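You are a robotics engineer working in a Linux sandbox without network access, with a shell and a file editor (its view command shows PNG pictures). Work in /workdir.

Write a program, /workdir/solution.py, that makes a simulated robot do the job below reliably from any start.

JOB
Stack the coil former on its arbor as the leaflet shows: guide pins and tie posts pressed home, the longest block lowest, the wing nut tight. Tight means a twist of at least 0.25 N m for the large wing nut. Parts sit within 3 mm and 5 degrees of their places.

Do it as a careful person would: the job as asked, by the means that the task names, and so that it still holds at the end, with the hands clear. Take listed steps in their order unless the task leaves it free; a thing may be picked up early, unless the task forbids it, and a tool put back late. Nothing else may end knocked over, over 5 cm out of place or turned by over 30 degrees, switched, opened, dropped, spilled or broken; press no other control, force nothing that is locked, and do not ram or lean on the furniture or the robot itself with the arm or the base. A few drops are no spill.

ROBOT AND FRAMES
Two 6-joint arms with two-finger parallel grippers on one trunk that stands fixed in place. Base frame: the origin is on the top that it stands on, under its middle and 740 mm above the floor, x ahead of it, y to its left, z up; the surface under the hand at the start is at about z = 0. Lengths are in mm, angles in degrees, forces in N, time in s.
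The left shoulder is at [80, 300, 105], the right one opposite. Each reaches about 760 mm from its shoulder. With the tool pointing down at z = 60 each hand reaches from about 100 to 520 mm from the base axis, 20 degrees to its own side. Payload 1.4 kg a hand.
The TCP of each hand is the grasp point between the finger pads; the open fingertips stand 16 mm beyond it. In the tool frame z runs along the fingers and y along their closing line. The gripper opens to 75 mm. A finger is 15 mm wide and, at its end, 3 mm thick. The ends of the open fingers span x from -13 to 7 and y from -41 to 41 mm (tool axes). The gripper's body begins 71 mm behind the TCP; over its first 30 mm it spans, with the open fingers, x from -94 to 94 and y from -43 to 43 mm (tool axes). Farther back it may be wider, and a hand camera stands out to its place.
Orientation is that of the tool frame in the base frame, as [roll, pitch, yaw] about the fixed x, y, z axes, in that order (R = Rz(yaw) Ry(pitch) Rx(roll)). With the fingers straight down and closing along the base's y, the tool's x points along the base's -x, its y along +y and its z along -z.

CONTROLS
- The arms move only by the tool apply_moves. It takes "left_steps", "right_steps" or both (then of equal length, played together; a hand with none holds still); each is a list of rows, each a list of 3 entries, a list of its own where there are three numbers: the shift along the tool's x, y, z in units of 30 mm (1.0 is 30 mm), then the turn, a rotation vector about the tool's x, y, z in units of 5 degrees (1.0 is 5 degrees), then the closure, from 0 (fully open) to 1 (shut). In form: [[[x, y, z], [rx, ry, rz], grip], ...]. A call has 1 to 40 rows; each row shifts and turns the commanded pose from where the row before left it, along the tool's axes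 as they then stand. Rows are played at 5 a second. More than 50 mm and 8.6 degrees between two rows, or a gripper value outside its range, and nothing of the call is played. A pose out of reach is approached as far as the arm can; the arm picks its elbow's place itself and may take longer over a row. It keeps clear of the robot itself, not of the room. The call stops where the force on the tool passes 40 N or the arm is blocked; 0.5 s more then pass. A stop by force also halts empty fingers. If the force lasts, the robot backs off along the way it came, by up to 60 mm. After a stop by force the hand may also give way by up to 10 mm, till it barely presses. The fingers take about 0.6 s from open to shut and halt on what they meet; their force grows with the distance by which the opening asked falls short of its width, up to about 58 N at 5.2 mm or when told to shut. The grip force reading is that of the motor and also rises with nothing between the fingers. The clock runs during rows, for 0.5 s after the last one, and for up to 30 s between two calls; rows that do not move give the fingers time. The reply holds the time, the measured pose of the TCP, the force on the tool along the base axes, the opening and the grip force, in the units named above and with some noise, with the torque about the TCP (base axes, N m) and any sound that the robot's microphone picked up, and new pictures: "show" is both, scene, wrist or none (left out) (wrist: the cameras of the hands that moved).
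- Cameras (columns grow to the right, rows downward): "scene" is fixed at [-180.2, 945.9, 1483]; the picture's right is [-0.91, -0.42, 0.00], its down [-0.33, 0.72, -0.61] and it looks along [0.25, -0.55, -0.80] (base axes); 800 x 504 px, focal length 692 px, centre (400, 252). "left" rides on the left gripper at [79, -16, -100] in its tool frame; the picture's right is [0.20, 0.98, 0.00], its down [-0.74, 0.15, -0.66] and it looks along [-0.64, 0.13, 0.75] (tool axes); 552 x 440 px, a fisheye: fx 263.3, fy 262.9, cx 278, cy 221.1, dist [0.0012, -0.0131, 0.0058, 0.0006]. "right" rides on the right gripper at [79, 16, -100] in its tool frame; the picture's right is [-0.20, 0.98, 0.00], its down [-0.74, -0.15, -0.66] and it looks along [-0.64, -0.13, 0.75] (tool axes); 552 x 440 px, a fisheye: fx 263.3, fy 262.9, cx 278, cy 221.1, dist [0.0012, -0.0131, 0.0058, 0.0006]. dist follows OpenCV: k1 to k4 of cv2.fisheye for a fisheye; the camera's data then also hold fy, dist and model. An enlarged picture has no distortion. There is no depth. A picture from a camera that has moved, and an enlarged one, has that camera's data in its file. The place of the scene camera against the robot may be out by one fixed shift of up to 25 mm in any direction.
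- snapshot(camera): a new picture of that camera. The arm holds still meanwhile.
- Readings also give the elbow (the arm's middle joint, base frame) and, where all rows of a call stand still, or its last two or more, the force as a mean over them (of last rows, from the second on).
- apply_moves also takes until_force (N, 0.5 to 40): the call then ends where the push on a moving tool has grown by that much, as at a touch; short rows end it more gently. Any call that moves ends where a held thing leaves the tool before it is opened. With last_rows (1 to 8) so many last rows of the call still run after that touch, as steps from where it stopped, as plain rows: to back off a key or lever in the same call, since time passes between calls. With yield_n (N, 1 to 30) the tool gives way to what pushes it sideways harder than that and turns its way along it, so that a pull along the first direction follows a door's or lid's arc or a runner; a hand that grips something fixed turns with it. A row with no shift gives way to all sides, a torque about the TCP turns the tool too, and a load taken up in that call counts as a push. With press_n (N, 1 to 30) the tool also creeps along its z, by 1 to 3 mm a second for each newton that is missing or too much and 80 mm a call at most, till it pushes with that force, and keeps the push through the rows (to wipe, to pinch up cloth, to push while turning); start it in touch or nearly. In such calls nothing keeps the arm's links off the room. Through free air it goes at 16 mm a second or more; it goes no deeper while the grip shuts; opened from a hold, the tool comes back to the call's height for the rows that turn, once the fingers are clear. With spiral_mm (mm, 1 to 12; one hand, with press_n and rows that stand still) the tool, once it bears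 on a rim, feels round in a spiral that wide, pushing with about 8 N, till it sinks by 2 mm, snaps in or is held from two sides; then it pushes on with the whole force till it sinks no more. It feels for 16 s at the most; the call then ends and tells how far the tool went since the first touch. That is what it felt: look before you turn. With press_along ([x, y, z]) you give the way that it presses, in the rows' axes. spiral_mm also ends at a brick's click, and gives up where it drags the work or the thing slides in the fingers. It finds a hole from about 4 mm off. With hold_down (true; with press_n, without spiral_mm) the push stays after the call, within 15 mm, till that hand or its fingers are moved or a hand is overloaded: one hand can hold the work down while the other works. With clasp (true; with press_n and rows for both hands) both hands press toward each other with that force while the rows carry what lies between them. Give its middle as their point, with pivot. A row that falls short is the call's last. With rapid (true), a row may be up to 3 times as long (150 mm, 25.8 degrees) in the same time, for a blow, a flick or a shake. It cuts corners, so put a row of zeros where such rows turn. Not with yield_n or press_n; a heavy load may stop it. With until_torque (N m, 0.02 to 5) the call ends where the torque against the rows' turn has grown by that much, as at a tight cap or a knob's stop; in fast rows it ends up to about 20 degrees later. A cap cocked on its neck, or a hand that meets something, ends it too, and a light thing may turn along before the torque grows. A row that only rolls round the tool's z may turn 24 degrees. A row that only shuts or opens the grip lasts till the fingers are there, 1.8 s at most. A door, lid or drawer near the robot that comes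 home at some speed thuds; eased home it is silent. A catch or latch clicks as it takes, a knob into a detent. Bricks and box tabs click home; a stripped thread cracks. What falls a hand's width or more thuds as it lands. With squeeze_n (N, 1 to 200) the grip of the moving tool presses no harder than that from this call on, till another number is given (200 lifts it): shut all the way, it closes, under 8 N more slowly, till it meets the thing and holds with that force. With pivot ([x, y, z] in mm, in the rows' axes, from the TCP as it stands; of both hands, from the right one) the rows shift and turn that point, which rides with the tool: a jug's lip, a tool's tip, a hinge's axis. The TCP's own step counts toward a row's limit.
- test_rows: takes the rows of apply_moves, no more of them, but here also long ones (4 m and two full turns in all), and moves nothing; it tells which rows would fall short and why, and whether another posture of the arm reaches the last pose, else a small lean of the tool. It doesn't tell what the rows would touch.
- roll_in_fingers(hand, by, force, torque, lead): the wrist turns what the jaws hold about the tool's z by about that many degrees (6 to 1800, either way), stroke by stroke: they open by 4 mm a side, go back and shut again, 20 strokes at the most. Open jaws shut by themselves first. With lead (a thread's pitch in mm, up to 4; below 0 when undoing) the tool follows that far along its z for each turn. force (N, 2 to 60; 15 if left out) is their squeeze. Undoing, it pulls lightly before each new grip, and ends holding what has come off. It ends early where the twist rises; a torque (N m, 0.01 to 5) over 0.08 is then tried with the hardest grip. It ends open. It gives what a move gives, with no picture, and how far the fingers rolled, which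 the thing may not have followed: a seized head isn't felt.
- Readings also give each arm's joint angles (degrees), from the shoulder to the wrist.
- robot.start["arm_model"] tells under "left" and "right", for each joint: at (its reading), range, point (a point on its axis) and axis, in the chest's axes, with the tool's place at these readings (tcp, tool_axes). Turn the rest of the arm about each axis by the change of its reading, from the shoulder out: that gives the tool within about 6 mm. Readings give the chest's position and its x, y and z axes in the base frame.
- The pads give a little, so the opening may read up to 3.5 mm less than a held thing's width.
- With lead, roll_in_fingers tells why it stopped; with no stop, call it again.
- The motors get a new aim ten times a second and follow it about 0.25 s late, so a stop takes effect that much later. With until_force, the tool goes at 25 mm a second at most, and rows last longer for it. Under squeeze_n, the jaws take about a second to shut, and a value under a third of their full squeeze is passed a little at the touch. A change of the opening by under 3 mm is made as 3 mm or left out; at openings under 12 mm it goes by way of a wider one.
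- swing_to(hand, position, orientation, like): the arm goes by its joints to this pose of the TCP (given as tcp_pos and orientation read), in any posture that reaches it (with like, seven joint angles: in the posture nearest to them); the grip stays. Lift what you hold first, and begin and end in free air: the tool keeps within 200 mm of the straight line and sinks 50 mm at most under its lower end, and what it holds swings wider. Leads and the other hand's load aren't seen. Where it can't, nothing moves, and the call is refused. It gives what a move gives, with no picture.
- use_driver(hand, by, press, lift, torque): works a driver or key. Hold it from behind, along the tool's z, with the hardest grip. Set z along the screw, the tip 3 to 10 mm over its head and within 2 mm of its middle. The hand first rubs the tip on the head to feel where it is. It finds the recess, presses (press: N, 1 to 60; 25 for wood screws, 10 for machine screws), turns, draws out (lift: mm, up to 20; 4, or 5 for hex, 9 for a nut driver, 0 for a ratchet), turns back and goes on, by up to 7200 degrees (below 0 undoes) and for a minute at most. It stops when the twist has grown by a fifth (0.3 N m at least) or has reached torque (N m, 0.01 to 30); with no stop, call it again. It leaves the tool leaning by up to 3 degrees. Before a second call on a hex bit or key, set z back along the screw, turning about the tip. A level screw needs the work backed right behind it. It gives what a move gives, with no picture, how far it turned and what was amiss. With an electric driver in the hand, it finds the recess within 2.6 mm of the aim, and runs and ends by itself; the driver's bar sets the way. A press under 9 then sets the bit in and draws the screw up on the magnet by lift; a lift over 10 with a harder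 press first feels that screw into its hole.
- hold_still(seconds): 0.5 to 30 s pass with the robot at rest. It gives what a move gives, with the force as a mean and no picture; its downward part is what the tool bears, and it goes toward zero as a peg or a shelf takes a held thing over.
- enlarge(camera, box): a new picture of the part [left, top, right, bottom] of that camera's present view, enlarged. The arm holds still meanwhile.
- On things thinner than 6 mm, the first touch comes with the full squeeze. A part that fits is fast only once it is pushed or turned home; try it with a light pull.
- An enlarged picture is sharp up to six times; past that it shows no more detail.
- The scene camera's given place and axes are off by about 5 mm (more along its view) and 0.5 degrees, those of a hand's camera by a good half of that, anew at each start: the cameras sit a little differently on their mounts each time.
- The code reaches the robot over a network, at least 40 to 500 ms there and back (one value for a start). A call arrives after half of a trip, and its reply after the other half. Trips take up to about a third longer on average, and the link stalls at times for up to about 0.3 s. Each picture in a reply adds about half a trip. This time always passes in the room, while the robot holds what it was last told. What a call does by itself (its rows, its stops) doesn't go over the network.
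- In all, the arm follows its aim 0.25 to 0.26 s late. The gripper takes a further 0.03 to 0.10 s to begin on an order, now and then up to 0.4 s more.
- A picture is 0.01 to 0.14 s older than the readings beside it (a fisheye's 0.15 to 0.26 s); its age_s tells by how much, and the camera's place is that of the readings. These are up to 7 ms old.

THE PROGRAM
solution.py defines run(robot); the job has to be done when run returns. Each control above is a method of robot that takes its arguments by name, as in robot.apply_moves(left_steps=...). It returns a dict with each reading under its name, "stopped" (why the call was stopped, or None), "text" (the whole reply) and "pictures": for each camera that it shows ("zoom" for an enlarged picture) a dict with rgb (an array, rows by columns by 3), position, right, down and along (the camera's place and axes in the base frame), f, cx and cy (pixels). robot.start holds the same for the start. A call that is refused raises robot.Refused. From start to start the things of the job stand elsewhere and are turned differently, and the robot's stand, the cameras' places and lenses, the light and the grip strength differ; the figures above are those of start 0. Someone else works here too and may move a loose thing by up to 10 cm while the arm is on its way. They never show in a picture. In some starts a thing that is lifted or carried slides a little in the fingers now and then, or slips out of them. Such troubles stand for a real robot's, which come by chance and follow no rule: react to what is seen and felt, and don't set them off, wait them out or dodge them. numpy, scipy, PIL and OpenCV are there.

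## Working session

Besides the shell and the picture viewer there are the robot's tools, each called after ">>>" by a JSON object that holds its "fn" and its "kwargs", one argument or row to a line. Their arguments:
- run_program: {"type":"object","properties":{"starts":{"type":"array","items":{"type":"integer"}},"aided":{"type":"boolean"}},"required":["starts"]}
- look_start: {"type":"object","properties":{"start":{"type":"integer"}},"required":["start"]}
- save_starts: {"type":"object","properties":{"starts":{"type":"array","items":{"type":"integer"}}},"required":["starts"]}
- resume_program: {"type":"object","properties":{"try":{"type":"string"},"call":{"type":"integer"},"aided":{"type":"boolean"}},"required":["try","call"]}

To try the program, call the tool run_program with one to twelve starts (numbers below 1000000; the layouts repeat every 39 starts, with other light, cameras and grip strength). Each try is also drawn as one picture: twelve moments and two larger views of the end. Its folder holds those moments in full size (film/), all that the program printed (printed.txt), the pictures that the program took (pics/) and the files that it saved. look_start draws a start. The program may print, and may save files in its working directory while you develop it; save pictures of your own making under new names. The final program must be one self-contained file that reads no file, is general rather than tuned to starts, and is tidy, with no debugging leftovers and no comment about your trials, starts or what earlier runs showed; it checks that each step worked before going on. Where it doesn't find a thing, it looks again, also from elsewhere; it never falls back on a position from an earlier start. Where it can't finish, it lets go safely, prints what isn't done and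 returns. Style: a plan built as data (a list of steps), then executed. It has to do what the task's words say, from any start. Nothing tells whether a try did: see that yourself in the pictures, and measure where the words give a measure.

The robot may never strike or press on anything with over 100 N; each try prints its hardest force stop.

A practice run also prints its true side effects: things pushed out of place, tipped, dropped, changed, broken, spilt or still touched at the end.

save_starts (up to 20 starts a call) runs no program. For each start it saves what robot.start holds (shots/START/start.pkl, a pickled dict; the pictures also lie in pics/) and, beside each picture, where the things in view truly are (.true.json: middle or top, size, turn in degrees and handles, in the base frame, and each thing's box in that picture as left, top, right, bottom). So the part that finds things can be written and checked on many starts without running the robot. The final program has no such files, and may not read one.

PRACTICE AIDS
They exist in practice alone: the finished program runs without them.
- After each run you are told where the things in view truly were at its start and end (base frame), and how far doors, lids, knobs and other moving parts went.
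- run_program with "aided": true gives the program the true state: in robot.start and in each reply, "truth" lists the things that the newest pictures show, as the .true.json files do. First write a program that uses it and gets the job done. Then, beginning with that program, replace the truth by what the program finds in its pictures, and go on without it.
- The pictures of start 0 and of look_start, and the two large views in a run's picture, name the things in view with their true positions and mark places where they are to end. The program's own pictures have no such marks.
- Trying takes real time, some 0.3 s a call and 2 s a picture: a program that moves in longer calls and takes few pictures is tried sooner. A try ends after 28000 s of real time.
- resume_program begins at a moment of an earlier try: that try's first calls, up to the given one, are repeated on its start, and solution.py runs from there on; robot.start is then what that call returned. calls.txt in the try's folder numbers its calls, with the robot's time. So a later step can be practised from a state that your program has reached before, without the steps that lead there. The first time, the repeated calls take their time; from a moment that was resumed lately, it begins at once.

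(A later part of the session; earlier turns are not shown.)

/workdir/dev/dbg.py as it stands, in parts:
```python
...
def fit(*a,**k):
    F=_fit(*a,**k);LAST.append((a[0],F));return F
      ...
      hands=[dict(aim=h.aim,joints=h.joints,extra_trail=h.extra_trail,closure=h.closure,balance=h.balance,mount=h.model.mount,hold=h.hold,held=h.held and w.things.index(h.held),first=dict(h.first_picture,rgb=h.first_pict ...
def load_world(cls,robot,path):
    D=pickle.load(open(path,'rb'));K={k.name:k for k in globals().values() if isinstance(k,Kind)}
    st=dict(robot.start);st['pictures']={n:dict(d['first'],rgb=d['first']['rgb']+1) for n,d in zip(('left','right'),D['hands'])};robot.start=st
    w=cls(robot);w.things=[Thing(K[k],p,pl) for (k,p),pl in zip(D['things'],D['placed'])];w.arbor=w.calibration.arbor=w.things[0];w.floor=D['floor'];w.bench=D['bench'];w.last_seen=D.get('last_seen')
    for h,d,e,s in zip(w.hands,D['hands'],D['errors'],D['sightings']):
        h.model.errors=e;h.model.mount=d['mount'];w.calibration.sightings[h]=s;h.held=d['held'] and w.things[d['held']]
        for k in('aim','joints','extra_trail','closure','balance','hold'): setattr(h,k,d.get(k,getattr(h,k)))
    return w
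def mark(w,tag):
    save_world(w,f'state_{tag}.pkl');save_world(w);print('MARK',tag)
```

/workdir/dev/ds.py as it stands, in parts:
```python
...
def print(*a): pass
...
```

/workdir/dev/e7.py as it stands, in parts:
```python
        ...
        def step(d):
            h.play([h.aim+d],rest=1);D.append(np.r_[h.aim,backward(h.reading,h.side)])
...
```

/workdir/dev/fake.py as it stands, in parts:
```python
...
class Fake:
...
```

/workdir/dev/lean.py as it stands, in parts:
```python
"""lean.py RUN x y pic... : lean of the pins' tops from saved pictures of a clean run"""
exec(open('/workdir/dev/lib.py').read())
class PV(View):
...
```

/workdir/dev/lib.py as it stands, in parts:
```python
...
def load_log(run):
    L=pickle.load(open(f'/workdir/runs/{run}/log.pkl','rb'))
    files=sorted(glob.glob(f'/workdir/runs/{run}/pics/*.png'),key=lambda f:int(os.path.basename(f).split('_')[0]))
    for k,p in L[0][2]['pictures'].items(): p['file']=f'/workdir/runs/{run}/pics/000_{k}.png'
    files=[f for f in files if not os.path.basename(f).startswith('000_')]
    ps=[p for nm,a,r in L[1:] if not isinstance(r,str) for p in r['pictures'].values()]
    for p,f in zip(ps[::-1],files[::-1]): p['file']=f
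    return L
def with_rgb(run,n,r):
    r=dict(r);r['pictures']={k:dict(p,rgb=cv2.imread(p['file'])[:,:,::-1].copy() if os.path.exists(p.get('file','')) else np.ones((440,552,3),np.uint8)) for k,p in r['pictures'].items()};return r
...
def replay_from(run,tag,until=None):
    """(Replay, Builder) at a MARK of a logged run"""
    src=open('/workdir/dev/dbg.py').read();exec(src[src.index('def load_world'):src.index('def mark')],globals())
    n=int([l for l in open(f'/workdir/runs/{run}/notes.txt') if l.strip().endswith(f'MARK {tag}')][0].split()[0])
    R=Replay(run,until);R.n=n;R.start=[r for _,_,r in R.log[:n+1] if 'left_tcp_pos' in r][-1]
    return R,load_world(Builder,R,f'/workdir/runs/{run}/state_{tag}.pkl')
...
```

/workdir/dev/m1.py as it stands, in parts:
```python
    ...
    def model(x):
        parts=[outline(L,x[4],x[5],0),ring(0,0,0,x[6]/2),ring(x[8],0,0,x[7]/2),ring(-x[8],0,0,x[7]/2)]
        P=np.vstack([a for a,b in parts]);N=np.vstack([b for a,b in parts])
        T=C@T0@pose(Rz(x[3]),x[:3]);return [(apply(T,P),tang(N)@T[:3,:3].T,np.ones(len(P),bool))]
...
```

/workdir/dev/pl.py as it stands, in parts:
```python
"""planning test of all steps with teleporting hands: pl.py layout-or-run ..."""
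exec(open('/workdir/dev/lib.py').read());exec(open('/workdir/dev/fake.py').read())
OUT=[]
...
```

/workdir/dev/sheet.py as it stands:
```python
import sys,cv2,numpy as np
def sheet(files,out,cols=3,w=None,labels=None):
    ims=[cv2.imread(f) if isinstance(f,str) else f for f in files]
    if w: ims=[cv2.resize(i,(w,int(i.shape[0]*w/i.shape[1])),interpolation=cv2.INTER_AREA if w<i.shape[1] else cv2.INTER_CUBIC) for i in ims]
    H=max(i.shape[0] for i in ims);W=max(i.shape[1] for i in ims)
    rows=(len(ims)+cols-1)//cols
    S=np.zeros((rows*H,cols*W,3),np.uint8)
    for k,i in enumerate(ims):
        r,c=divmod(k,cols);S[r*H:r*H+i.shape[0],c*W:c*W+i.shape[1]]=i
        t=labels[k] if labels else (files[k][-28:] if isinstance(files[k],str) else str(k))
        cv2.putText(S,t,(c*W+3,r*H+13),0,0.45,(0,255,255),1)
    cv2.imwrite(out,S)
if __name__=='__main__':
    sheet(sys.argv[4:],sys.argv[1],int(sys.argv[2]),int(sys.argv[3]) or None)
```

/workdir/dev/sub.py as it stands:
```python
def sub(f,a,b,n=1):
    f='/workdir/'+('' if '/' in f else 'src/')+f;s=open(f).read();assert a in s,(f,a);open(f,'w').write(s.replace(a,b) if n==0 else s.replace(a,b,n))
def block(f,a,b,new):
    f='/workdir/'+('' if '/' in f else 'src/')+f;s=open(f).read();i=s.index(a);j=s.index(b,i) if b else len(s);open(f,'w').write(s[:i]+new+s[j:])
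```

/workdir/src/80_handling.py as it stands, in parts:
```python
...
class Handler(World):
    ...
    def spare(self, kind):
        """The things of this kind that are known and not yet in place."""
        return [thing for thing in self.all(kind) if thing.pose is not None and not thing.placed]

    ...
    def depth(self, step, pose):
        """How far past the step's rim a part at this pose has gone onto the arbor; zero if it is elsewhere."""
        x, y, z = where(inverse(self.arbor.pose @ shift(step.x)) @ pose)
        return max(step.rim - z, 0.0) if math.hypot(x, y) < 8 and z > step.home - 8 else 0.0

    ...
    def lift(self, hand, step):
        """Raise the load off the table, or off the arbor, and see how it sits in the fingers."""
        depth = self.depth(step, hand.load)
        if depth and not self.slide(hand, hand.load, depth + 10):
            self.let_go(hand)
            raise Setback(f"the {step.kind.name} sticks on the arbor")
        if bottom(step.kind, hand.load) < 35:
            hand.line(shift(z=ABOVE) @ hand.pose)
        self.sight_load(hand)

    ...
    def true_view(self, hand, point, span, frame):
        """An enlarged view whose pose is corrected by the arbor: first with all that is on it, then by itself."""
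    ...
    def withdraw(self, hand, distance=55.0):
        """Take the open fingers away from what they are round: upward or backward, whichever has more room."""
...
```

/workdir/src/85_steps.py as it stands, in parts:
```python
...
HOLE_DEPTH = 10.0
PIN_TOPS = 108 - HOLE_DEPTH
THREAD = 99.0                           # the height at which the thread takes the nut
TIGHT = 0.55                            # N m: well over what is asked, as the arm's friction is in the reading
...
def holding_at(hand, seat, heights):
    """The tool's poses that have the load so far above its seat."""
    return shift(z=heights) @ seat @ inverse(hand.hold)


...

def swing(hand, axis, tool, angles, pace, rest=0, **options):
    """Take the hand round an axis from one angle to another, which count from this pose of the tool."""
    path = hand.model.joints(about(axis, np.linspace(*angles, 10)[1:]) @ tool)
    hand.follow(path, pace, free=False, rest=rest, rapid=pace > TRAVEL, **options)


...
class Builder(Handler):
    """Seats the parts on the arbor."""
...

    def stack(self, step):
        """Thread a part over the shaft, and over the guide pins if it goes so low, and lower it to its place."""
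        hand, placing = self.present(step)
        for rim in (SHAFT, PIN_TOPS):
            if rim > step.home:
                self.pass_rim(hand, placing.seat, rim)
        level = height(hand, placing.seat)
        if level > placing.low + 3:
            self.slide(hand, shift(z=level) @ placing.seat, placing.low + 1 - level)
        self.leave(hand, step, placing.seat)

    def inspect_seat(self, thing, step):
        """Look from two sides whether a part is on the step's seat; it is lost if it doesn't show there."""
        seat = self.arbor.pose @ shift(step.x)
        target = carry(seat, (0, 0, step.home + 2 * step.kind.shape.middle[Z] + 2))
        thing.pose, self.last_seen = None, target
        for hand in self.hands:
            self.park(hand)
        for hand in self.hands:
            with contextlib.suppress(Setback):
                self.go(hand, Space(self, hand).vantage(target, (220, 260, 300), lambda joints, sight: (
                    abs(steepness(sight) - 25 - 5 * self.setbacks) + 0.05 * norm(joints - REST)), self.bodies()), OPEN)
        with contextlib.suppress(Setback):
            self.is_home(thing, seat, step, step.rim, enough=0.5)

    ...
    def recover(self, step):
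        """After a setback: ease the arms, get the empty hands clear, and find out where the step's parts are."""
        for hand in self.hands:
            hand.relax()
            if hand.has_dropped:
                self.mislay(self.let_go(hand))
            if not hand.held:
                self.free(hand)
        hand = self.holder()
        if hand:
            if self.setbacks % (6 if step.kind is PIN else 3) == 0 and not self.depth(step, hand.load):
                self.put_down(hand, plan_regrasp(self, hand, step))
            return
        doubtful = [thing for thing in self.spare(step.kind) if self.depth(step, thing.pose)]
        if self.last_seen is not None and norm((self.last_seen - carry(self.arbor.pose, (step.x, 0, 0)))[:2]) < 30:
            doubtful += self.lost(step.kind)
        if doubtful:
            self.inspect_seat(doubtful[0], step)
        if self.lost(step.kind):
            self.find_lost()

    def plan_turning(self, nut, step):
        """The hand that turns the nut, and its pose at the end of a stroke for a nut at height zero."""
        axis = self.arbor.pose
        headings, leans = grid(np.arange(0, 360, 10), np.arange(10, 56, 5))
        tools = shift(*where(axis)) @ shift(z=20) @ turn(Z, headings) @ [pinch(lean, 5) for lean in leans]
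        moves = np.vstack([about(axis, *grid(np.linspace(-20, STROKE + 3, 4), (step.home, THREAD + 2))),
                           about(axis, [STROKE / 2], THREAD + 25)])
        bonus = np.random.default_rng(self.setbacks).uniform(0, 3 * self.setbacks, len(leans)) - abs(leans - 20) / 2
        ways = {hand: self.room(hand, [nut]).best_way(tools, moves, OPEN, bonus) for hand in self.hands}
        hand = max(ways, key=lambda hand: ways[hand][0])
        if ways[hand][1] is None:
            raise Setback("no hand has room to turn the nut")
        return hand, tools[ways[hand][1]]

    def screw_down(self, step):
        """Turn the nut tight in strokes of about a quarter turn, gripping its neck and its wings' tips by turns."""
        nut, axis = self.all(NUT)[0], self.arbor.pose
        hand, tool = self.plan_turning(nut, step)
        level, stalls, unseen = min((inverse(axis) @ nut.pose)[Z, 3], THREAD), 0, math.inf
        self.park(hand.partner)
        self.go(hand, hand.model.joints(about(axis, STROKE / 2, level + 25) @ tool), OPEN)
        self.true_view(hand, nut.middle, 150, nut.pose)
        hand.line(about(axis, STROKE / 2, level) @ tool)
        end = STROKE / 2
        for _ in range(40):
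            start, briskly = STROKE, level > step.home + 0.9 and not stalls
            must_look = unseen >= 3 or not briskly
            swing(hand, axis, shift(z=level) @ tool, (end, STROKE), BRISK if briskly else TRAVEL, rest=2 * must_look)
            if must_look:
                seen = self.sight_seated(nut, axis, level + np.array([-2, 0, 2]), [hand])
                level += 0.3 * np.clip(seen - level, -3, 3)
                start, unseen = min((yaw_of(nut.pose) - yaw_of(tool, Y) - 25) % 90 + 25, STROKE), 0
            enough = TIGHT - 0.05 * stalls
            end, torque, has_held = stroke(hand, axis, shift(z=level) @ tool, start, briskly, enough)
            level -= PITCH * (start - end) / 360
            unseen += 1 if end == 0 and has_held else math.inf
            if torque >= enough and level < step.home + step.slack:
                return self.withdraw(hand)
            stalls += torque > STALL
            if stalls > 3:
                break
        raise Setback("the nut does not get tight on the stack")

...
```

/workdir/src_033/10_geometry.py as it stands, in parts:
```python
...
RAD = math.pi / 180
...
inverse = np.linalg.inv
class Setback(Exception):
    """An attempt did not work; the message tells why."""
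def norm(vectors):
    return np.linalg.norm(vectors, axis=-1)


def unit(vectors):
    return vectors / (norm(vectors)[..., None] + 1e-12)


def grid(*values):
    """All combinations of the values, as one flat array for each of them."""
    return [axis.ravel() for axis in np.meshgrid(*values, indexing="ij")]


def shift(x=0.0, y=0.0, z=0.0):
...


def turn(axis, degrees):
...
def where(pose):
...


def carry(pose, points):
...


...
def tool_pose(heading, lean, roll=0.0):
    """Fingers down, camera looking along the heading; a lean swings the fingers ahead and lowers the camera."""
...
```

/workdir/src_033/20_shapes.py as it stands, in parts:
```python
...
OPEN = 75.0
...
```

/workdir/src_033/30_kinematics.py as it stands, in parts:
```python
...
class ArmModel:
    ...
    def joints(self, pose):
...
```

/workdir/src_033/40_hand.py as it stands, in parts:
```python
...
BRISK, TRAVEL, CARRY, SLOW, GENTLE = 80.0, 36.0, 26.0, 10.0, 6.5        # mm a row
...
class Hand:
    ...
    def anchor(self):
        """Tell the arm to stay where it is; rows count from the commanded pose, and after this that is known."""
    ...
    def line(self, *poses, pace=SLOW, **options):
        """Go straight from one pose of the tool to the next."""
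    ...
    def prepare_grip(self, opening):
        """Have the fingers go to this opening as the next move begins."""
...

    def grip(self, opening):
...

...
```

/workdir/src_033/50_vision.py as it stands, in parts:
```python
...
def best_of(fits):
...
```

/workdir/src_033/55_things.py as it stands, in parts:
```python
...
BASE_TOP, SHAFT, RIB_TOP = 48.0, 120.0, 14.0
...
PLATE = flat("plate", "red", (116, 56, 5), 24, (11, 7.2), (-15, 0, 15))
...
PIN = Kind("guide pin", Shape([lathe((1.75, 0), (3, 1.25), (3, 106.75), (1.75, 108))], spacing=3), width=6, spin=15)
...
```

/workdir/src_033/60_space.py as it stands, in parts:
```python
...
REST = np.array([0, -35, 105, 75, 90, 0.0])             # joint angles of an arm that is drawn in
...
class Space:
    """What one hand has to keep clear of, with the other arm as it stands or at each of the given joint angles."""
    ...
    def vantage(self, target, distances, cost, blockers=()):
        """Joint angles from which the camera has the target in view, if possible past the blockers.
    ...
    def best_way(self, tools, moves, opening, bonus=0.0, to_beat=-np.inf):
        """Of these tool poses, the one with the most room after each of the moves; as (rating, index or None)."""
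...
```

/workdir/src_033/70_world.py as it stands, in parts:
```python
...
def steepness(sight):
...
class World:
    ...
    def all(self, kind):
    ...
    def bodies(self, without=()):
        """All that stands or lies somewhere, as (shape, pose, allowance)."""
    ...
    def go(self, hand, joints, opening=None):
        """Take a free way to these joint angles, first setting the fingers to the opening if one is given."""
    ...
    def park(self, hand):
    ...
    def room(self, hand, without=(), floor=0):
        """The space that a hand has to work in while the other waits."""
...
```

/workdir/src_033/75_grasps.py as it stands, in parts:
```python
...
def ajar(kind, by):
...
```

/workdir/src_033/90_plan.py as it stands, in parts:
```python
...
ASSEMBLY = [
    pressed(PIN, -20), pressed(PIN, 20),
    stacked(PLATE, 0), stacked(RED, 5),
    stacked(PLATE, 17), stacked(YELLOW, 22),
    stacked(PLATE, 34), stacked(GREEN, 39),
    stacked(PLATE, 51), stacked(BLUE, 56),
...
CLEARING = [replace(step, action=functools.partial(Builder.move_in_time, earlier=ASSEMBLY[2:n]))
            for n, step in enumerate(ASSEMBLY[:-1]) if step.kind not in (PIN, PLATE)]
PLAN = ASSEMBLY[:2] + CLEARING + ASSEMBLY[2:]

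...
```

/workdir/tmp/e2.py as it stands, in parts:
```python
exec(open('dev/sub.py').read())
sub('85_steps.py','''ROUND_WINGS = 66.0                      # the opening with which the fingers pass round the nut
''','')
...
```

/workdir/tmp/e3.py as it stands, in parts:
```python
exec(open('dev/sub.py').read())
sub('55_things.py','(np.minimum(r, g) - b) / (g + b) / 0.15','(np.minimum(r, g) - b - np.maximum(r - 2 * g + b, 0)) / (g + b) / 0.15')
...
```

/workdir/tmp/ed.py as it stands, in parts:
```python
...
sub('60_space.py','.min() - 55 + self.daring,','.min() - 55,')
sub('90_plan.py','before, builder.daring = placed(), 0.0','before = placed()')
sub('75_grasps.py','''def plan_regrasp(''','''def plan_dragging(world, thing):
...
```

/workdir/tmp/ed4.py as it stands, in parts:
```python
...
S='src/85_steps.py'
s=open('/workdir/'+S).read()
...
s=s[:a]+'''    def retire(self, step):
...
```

```bash
cd /workdir; python3 - <<'E'
exec(open('dev/sub.py').read())
sub('85_steps.py','''THREAD = 99.0 ''','''LEAN = 1.4                              # how far a pin's top may be off for a hole to find it
THREAD = 99.0 ''')
sub('85_steps.py','''def swing(hand, axis,''','''def nudge(hand, tool):
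    """Move the tool sideways to a place close by, aiming against each miss that friction leaves."""
    aim = tool
    for _ in range(5):
        hand.line(aim, pace=GENTLE, free=False, rest=1)
        miss = where(hand.pose - tool)[:2]
        if norm(miss) < 0.6:
            return
        aim = shift(*-0.5 * miss.clip(-2, 2)) @ aim


def swing(hand, axis,''')
sub('85_steps.py','''    def stack(self, step):''','''    def roomiest(self, thing, tools, moves, opening, bonus):
        """The empty hand, and the one of these tool poses, with the most room to work at a thing on the arbor."""
        bonus = bonus + np.random.default_rng(self.setbacks).uniform(0, 3 * self.setbacks, len(tools))
        ways = {hand: self.room(hand, [thing]).best_way(tools, moves, opening, bonus)
                for hand in self.hands if not hand.held}
        hand = max(ways, key=lambda hand: ways[hand][0])
        if ways[hand][1] is None:
            raise Setback(f"no hand has room at the {thing.kind.name}")
        return hand, tools[ways[hand][1]]

    def leaning_pins(self):
        """Look at the seated guide pins from two sides; returns those that lean too far, each with its pose."""
        arbor, views, leaning = self.arbor.pose, [], []
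        target = carry(arbor, (0, 0, PIN_TOPS / 2))
        for hand in self.hands:
            self.park(hand)
        for hand in self.hands:
            diagonal, hand = arbor[:3, X] - hand.side * arbor[:3, Y], hand.partner if hand.held else hand
            self.go(hand, Space(self, hand).vantage(target, (220, 260, 300), lambda joints, sight: (
                abs(steepness(sight) - 25 - 3 * self.setbacks) + 50 * abs(sight @ diagonal)
                + 0.05 * norm(joints - REST)), self.bodies()), OPEN)
            views.append(self.true_view(hand, target, 190, shift(*target)))
        for pin in self.all(PIN):
            foot = pin.pose @ shift(z=HOLE_DEPTH / 2)
            guesses = [foot @ turn(X, a) @ turn(Y, b) @ shift(z=-HOLE_DEPTH / 2)
                       for a, b in itertools.product(np.linspace(-3, 3, 5), repeat=2)]
            found = best_of(fit(PIN.shape, pin.pose, foot, (0.3, 0.3, 0.3, 3, 3, 0.01), views, self.bodies([pin]),
                                guess=guess) for guess in guesses)
            if found.support > 0.5 and norm(found.pose[:2, Z] - arbor[:2, Z]) * PIN_TOPS > LEAN:
                leaning.append((pin, found.pose))
        return leaning

    def set_upright(self, pin, pose):
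        """Take a seated pin that stands at this pose by its top, and bring that over its foot."""
        headings, leans = grid(np.arange(0, 360, 15), np.arange(0, 61, 10))
        tools, opening = pose @ shift(z=98) @ tool_pose(headings, leans) @ shift(z=-5), ajar(PIN, 16)
        hand, tool = self.roomiest(pin, tools, shift(z=(0, 25, 50)), opening, -abs(leans - 30) / 10)
        self.park(hand.partner)
        self.go(hand, hand.model.joints(shift(z=50) @ tool), opening)
        self.true_view(hand, pin.middle, 190, tool)
        hand.line(tool, pace=GENTLE)
        hand.grip(0)
        if abs(hand.opening - PIN.width) > 3:
            raise Setback("the fingers did not close well on the leaning pin")
        nudge(hand, pin.pose @ inverse(pose) @ tool @ shift(*where(inverse(tool) @ hand.pose) * (1, 0, 1)))
        hand.prepare_grip(opening)
        self.withdraw(hand)

    def right_pins(self, _step=None):
        """Set the guide pins upright till neither is seen to lean too far, or for a few rounds at most."""
        for _ in range(4):
            leaning = self.leaning_pins()
            if not leaning:
                return
            for pin, pose in leaning:
                self.set_upright(pin, pose)

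    def stack(self, step):''')
block('85_steps.py','''        bonus = np.random.default_rng(self.setbacks).uniform(0, 3 * self.setbacks, len(leans))''','''
    def screw_down''','''        return self.roomiest(nut, tools, moves, OPEN, -abs(leans - 20) / 2)
''')
sub('85_steps.py','''            if self.setbacks % (6 if step.kind is PIN else 3) == 0 and not self.depth(step, hand.load):
''','''            depth = self.depth(step, hand.load)
            if step.kind.is_flat and depth > SHAFT - PIN_TOPS - 7:
                self.lift(hand, step)
                self.right_pins()
            elif self.setbacks % (6 if step.kind is PIN else 3) == 0 and not depth:
''')
sub('85_steps.py','''        for hand in self.hands:
            with contextlib.suppress(Setback):
                if hand.held:''','''        for hand in self.hands * 3:                     # an arm that is stopped on its way tries again
            with contextlib.suppress(Setback):
                if hand.held:''')
sub('90_plan.py','PLAN = ASSEMBLY[:2] + CLEARING + ASSEMBLY[2:]','PLAN = [*ASSEMBLY[:2], *CLEARING, replace(ASSEMBLY[1], action=Builder.right_pins), *ASSEMBLY[2:]]')
E
cat >> dev/dbg.py <<'E'
_lp=Builder.leaning_pins
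def _leaning(s):
    LAST.clear();r=_lp(s);A=s.arbor.pose;F=[f for sh,f in LAST if sh is PIN.shape];out=[]
    for part in(F[:25],F[25:]):
        f=best_of(part);out+=[((f.pose[:2,2]-A[:2,2])*98).round(1),round(float(f.support),2)]
    print('LEAN',*out,'arbor',[round(float(f.support),2) for sh,f in LAST if sh is not PIN.shape][-1:],'true',[(t['centre'][:2],t.get('tilt',0)) for t in REC.log[-1][2].get('truth') or [] if t['name']=='guide pin'])
    return r
Builder.leaning_pins=_leaning
_nu=nudge
def nudge(h,tool): p=h.pose;_nu(h,tool);print('  nudge',h.name,where(tool-p).round(1),'left',where(h.pose-tool).round(1),'w',h.opening)
E
cat > tmp/exp.py <<'E'

WALL_LIMIT=25000
if os.path.exists('/workdir/tmp/EXPERIMENT') if (os:=__import__('os')) else 0:
    WALL_LIMIT=1000
    def _seed(s): return int(np.sum(s.hands[0].first_picture['position'])*10)
    def _maybe(b,st):
        print('PREVENT',_seed(b)%2)
        if _seed(b)%2: b.right_pins()
        else: b.leaning_pins()
    PLAN=ASSEMBLY[:2]+[replace(ASSEMBLY[1],action=_maybe),ASSEMBLY[2]]
    _leave=Builder.leave
    def _leave2(s,h,st,seat):
        if st.kind is PIN and h.snapped:
            a=np.random.default_rng(_seed(s)+int(st.x)+20).choice(np.arange(0,360,45))
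            d=np.array([math.cos(a*RAD),math.sin(a*RAD),0]);p0=holding_at(h,seat,st.home)
            _nu(h,shift(*d*3.5)@p0)
            print('LEANED',st.x,a%360,where(h.pose-p0).round(1))
        _leave(s,h,st,seat)
    Builder.leave=_leave2
E
awk 'length>120' src/*.py; touch tmp/EXPERIMENT; dev/build.sh dev/dbg.py tmp/exp.py; sed -n 30,70p dev/lib.py; cat dev/fake.py | head -50
```

```text
2503 solution.py
            if isinstance(r,str): raise s.Refused(r)
            s.t=r.get('t',s.t);return with_rgb(s.run,s.n,r)
        return call
def truths(run):
    out={}
    for nm,a,r in load_log(run):
        if isinstance(r,str): continue
        tr=r.get('truth') or []
        for l in (tr.values() if isinstance(tr,dict) else [tr]):
            for t in l:
                c=np.array(t['centre'])
                if not any(norm(c-np.array(o['centre']))<4 for o in out.setdefault(t['name'],[])): out[t['name']].append(t)
    return out
def survey_views(run):
    """Hands and views of a logged run (uncalibrated)"""
    R=Replay(run);H={n:Hand(R,n) for n in('left','right')};V=[]
    for n,(nm,a,r) in enumerate(R.log):
        if nm=='apply_moves' or nm=='swing_to':
            h=H[a['hand'] if nm=='swing_to' else 'left' if 'left_steps' in a else 'right']
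            if nm=='swing_to': h.aim=backward(h.reading,h.side)
            else:
                T=forward(h.aim,h.side)
                for s,w,g in a[h.name+'_steps']: T=T@twist(np.r_[np.array(s)*30,np.array(w)*5])
                h.aim=backward(T,h.side)
            if not isinstance(r,str): h.take(r)
        elif nm in('snapshot','enlarge'):
            V.append(View(H[a['camera']],list(with_rgb(run,n,r)['pictures'].values())[0]));V[-1].n=n
    return H,V
def draw(view,items,k=1,blockers=(),crop=None):
    """items: (shape,pose[,bgr])"""
    im=cv2.resize(view.picture['rgb'][:,:,::-1],None,fx=k,fy=k,interpolation=cv2.INTER_CUBIC)
    for it in items:
        for u in (view.expect(it[0],it[1],blockers)[1]+.5)*k-.5:
            cv2.circle(im,(int(u[0]*16),int(u[1]*16)),10 if k<2 else 14,it[2] if len(it)>2 else (255,0,255),-1,cv2.LINE_AA,4)
    if crop is not None:
        c=view.pixels(np.asarray(crop[0],float));im=cv2.getRectSubPix(im,(crop[1],crop[1]),tuple(float(x) for x in c*k))
    return im
def calibrated(st,run='011'):
    D=pickle.load(open(f'/workdir/tmp/cal_{st}.pkl','rb'));w=World(Replay(f'{run}_start{st}'));w.arbor.pose=D['arbor'];V=[]
    for h in w.hands: h.model.errors=D['errors'][h.name]
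    for d in D['views']:
"""kinematic stand-in for the robot: checks rows, no pictures"""
class Fake:
    class Refused(Exception): pass
    def __init__(s,n):
        s.start=pickle.load(open(f'/workdir/shots/{n}/start.pkl','rb'));s.r=dict(s.start);s.t=0;s.T={}
        for h in('left','right'):
            T=shift(*s.r[h+'_tcp_pos']);T[:3,:3]=Rotation.from_euler('xyz',s.r[h+'_orientation'],degrees=True).as_matrix();s.T[h]=T
    def rep(s):
        for h,T in s.T.items():
            s.r[h+'_tcp_pos']=where(T).copy();s.r[h+'_orientation']=Rotation.from_matrix(T[:3,:3]).as_euler('xyz',degrees=True)
        s.r.update(stopped=None,t=s.t);return s.r
    def swing_to(s,**k): return s.rep()
    def apply_moves(s,**k):
        for h in s.T:
            for a,b,g in k.get(h+'_steps',[]):
                assert norm(np.array(a))*30<50 and norm(np.array(b))*5<8.6
                s.T[h]=s.T[h]@twist(np.r_[np.array(a)*30,np.array(b)*5]);s.t+=.2;s.r[h+'_grip_width']=75*(1-g)
        s.t+=.7;return s.rep()
    def snapshot(s,camera): return s.start
```

```bash
cd /workdir; export OMP_NUM_THREADS=1; cat > tmp/t3.py <<'E'
exec(open('/workdir/dev/lib.py').read());exec(open('/workdir/dev/fake.py').read())
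src=open('/workdir/dev/dbg.py').read();exec(src[src.index('def load_world'):src.index('def mark')])
for run in sys.argv[1:]:
  for holder in (None,0,1):
    L=load_log(run);n=[int(l.split()[0]) for l in open(f'/workdir/runs/{run}/notes.txt') if 'MARK 2' in l][0]
    F=Fake(0);F.start=dict(L[n][2]);F.r=dict(F.start,text='')
    for h in('left','right'):
        T=shift(*F.r[h+'_tcp_pos']);T[:3,:3]=Rotation.from_euler('xyz',F.r[h+'_orientation'],degrees=True).as_matrix();F.T[h]=T
    z=[with_rgb(run,0,r) for nm,a,r in L[:n] if nm=='enlarge'][-1]
    F.enlarge=lambda **k:z
    am=F.apply_moves
    def am2(**k):
        r=am(**k)
        for h in('left','right'): r[h+'_grip_width']=max(r[h+'_grip_width'],5)
        return r
    F.apply_moves=am2
    W=load_world(Builder,F,f'/workdir/runs/{run}/state_2.pkl')
    for h in W.hands: h.anchor()
    if holder is not None:
        h=W.hands[holder];W.park(h);h.held=W.spare(PLATE)[0];h.hold=inverse(PLATE.grips[14])
    tv=W.true_view;S=[]
    def tv2(h,p,*a):
        v=tv(h,p,*a);s=unit(p-v.eye);S.append((h.name[0],round(math.degrees(math.atan2(s[1],s[0]))),round(steepness(s))));return v
    W.true_view=tv2
    t=time.time();W.leaning_pins();t1=time.time()-t
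    for pin in W.all(PIN):
        try: W.set_upright(pin,pin.pose@turn(X,2)@turn(Y,1.5))
        except Setback as e: S.append(str(e))
    print(run,holder,where(W.arbor.pose).round(),S,round(t1,1),round(time.time()-t,1),flush=True)
E
(timeout 200 python3 tmp/t3.py 035_start553 & timeout 200 python3 tmp/t3.py 035_start584; wait) 2>&1 | tail -20
```

```text
Traceback (most recent call last):
  File "/workdir/tmp/t3.py", line 1, in <module>
    exec(open('/workdir/dev/lib.py').read());exec(open('/workdir/dev/fake.py').read())
    ~~~~^^^^^^^^^^^^^^^^^^^^^^^^^^^^^^^^^^^^
  File "<string>", line 7, in <module>
FileNotFoundError: [Errno 2] No such file or directory: '/workdir/tmp/s.png'
035_start553 None [384. -89.  48.] [('l', -43, 26), ('r', 45, 22), ('l', -87, 41), ('r', 66, 45)] 2.3 3.4
035_start553 0 [384. -89.  48.] [('r', -53, 25), ('r', 45, 25), ('r', 83, 46), ('r', 64, 43)] 2.1 3.0
035_start553 1 [384. -89.  48.] [('l', -43, 26), ('l', -120, 26), ('l', -83, 44), ('l', -98, 37)] 2.1 2.8
```

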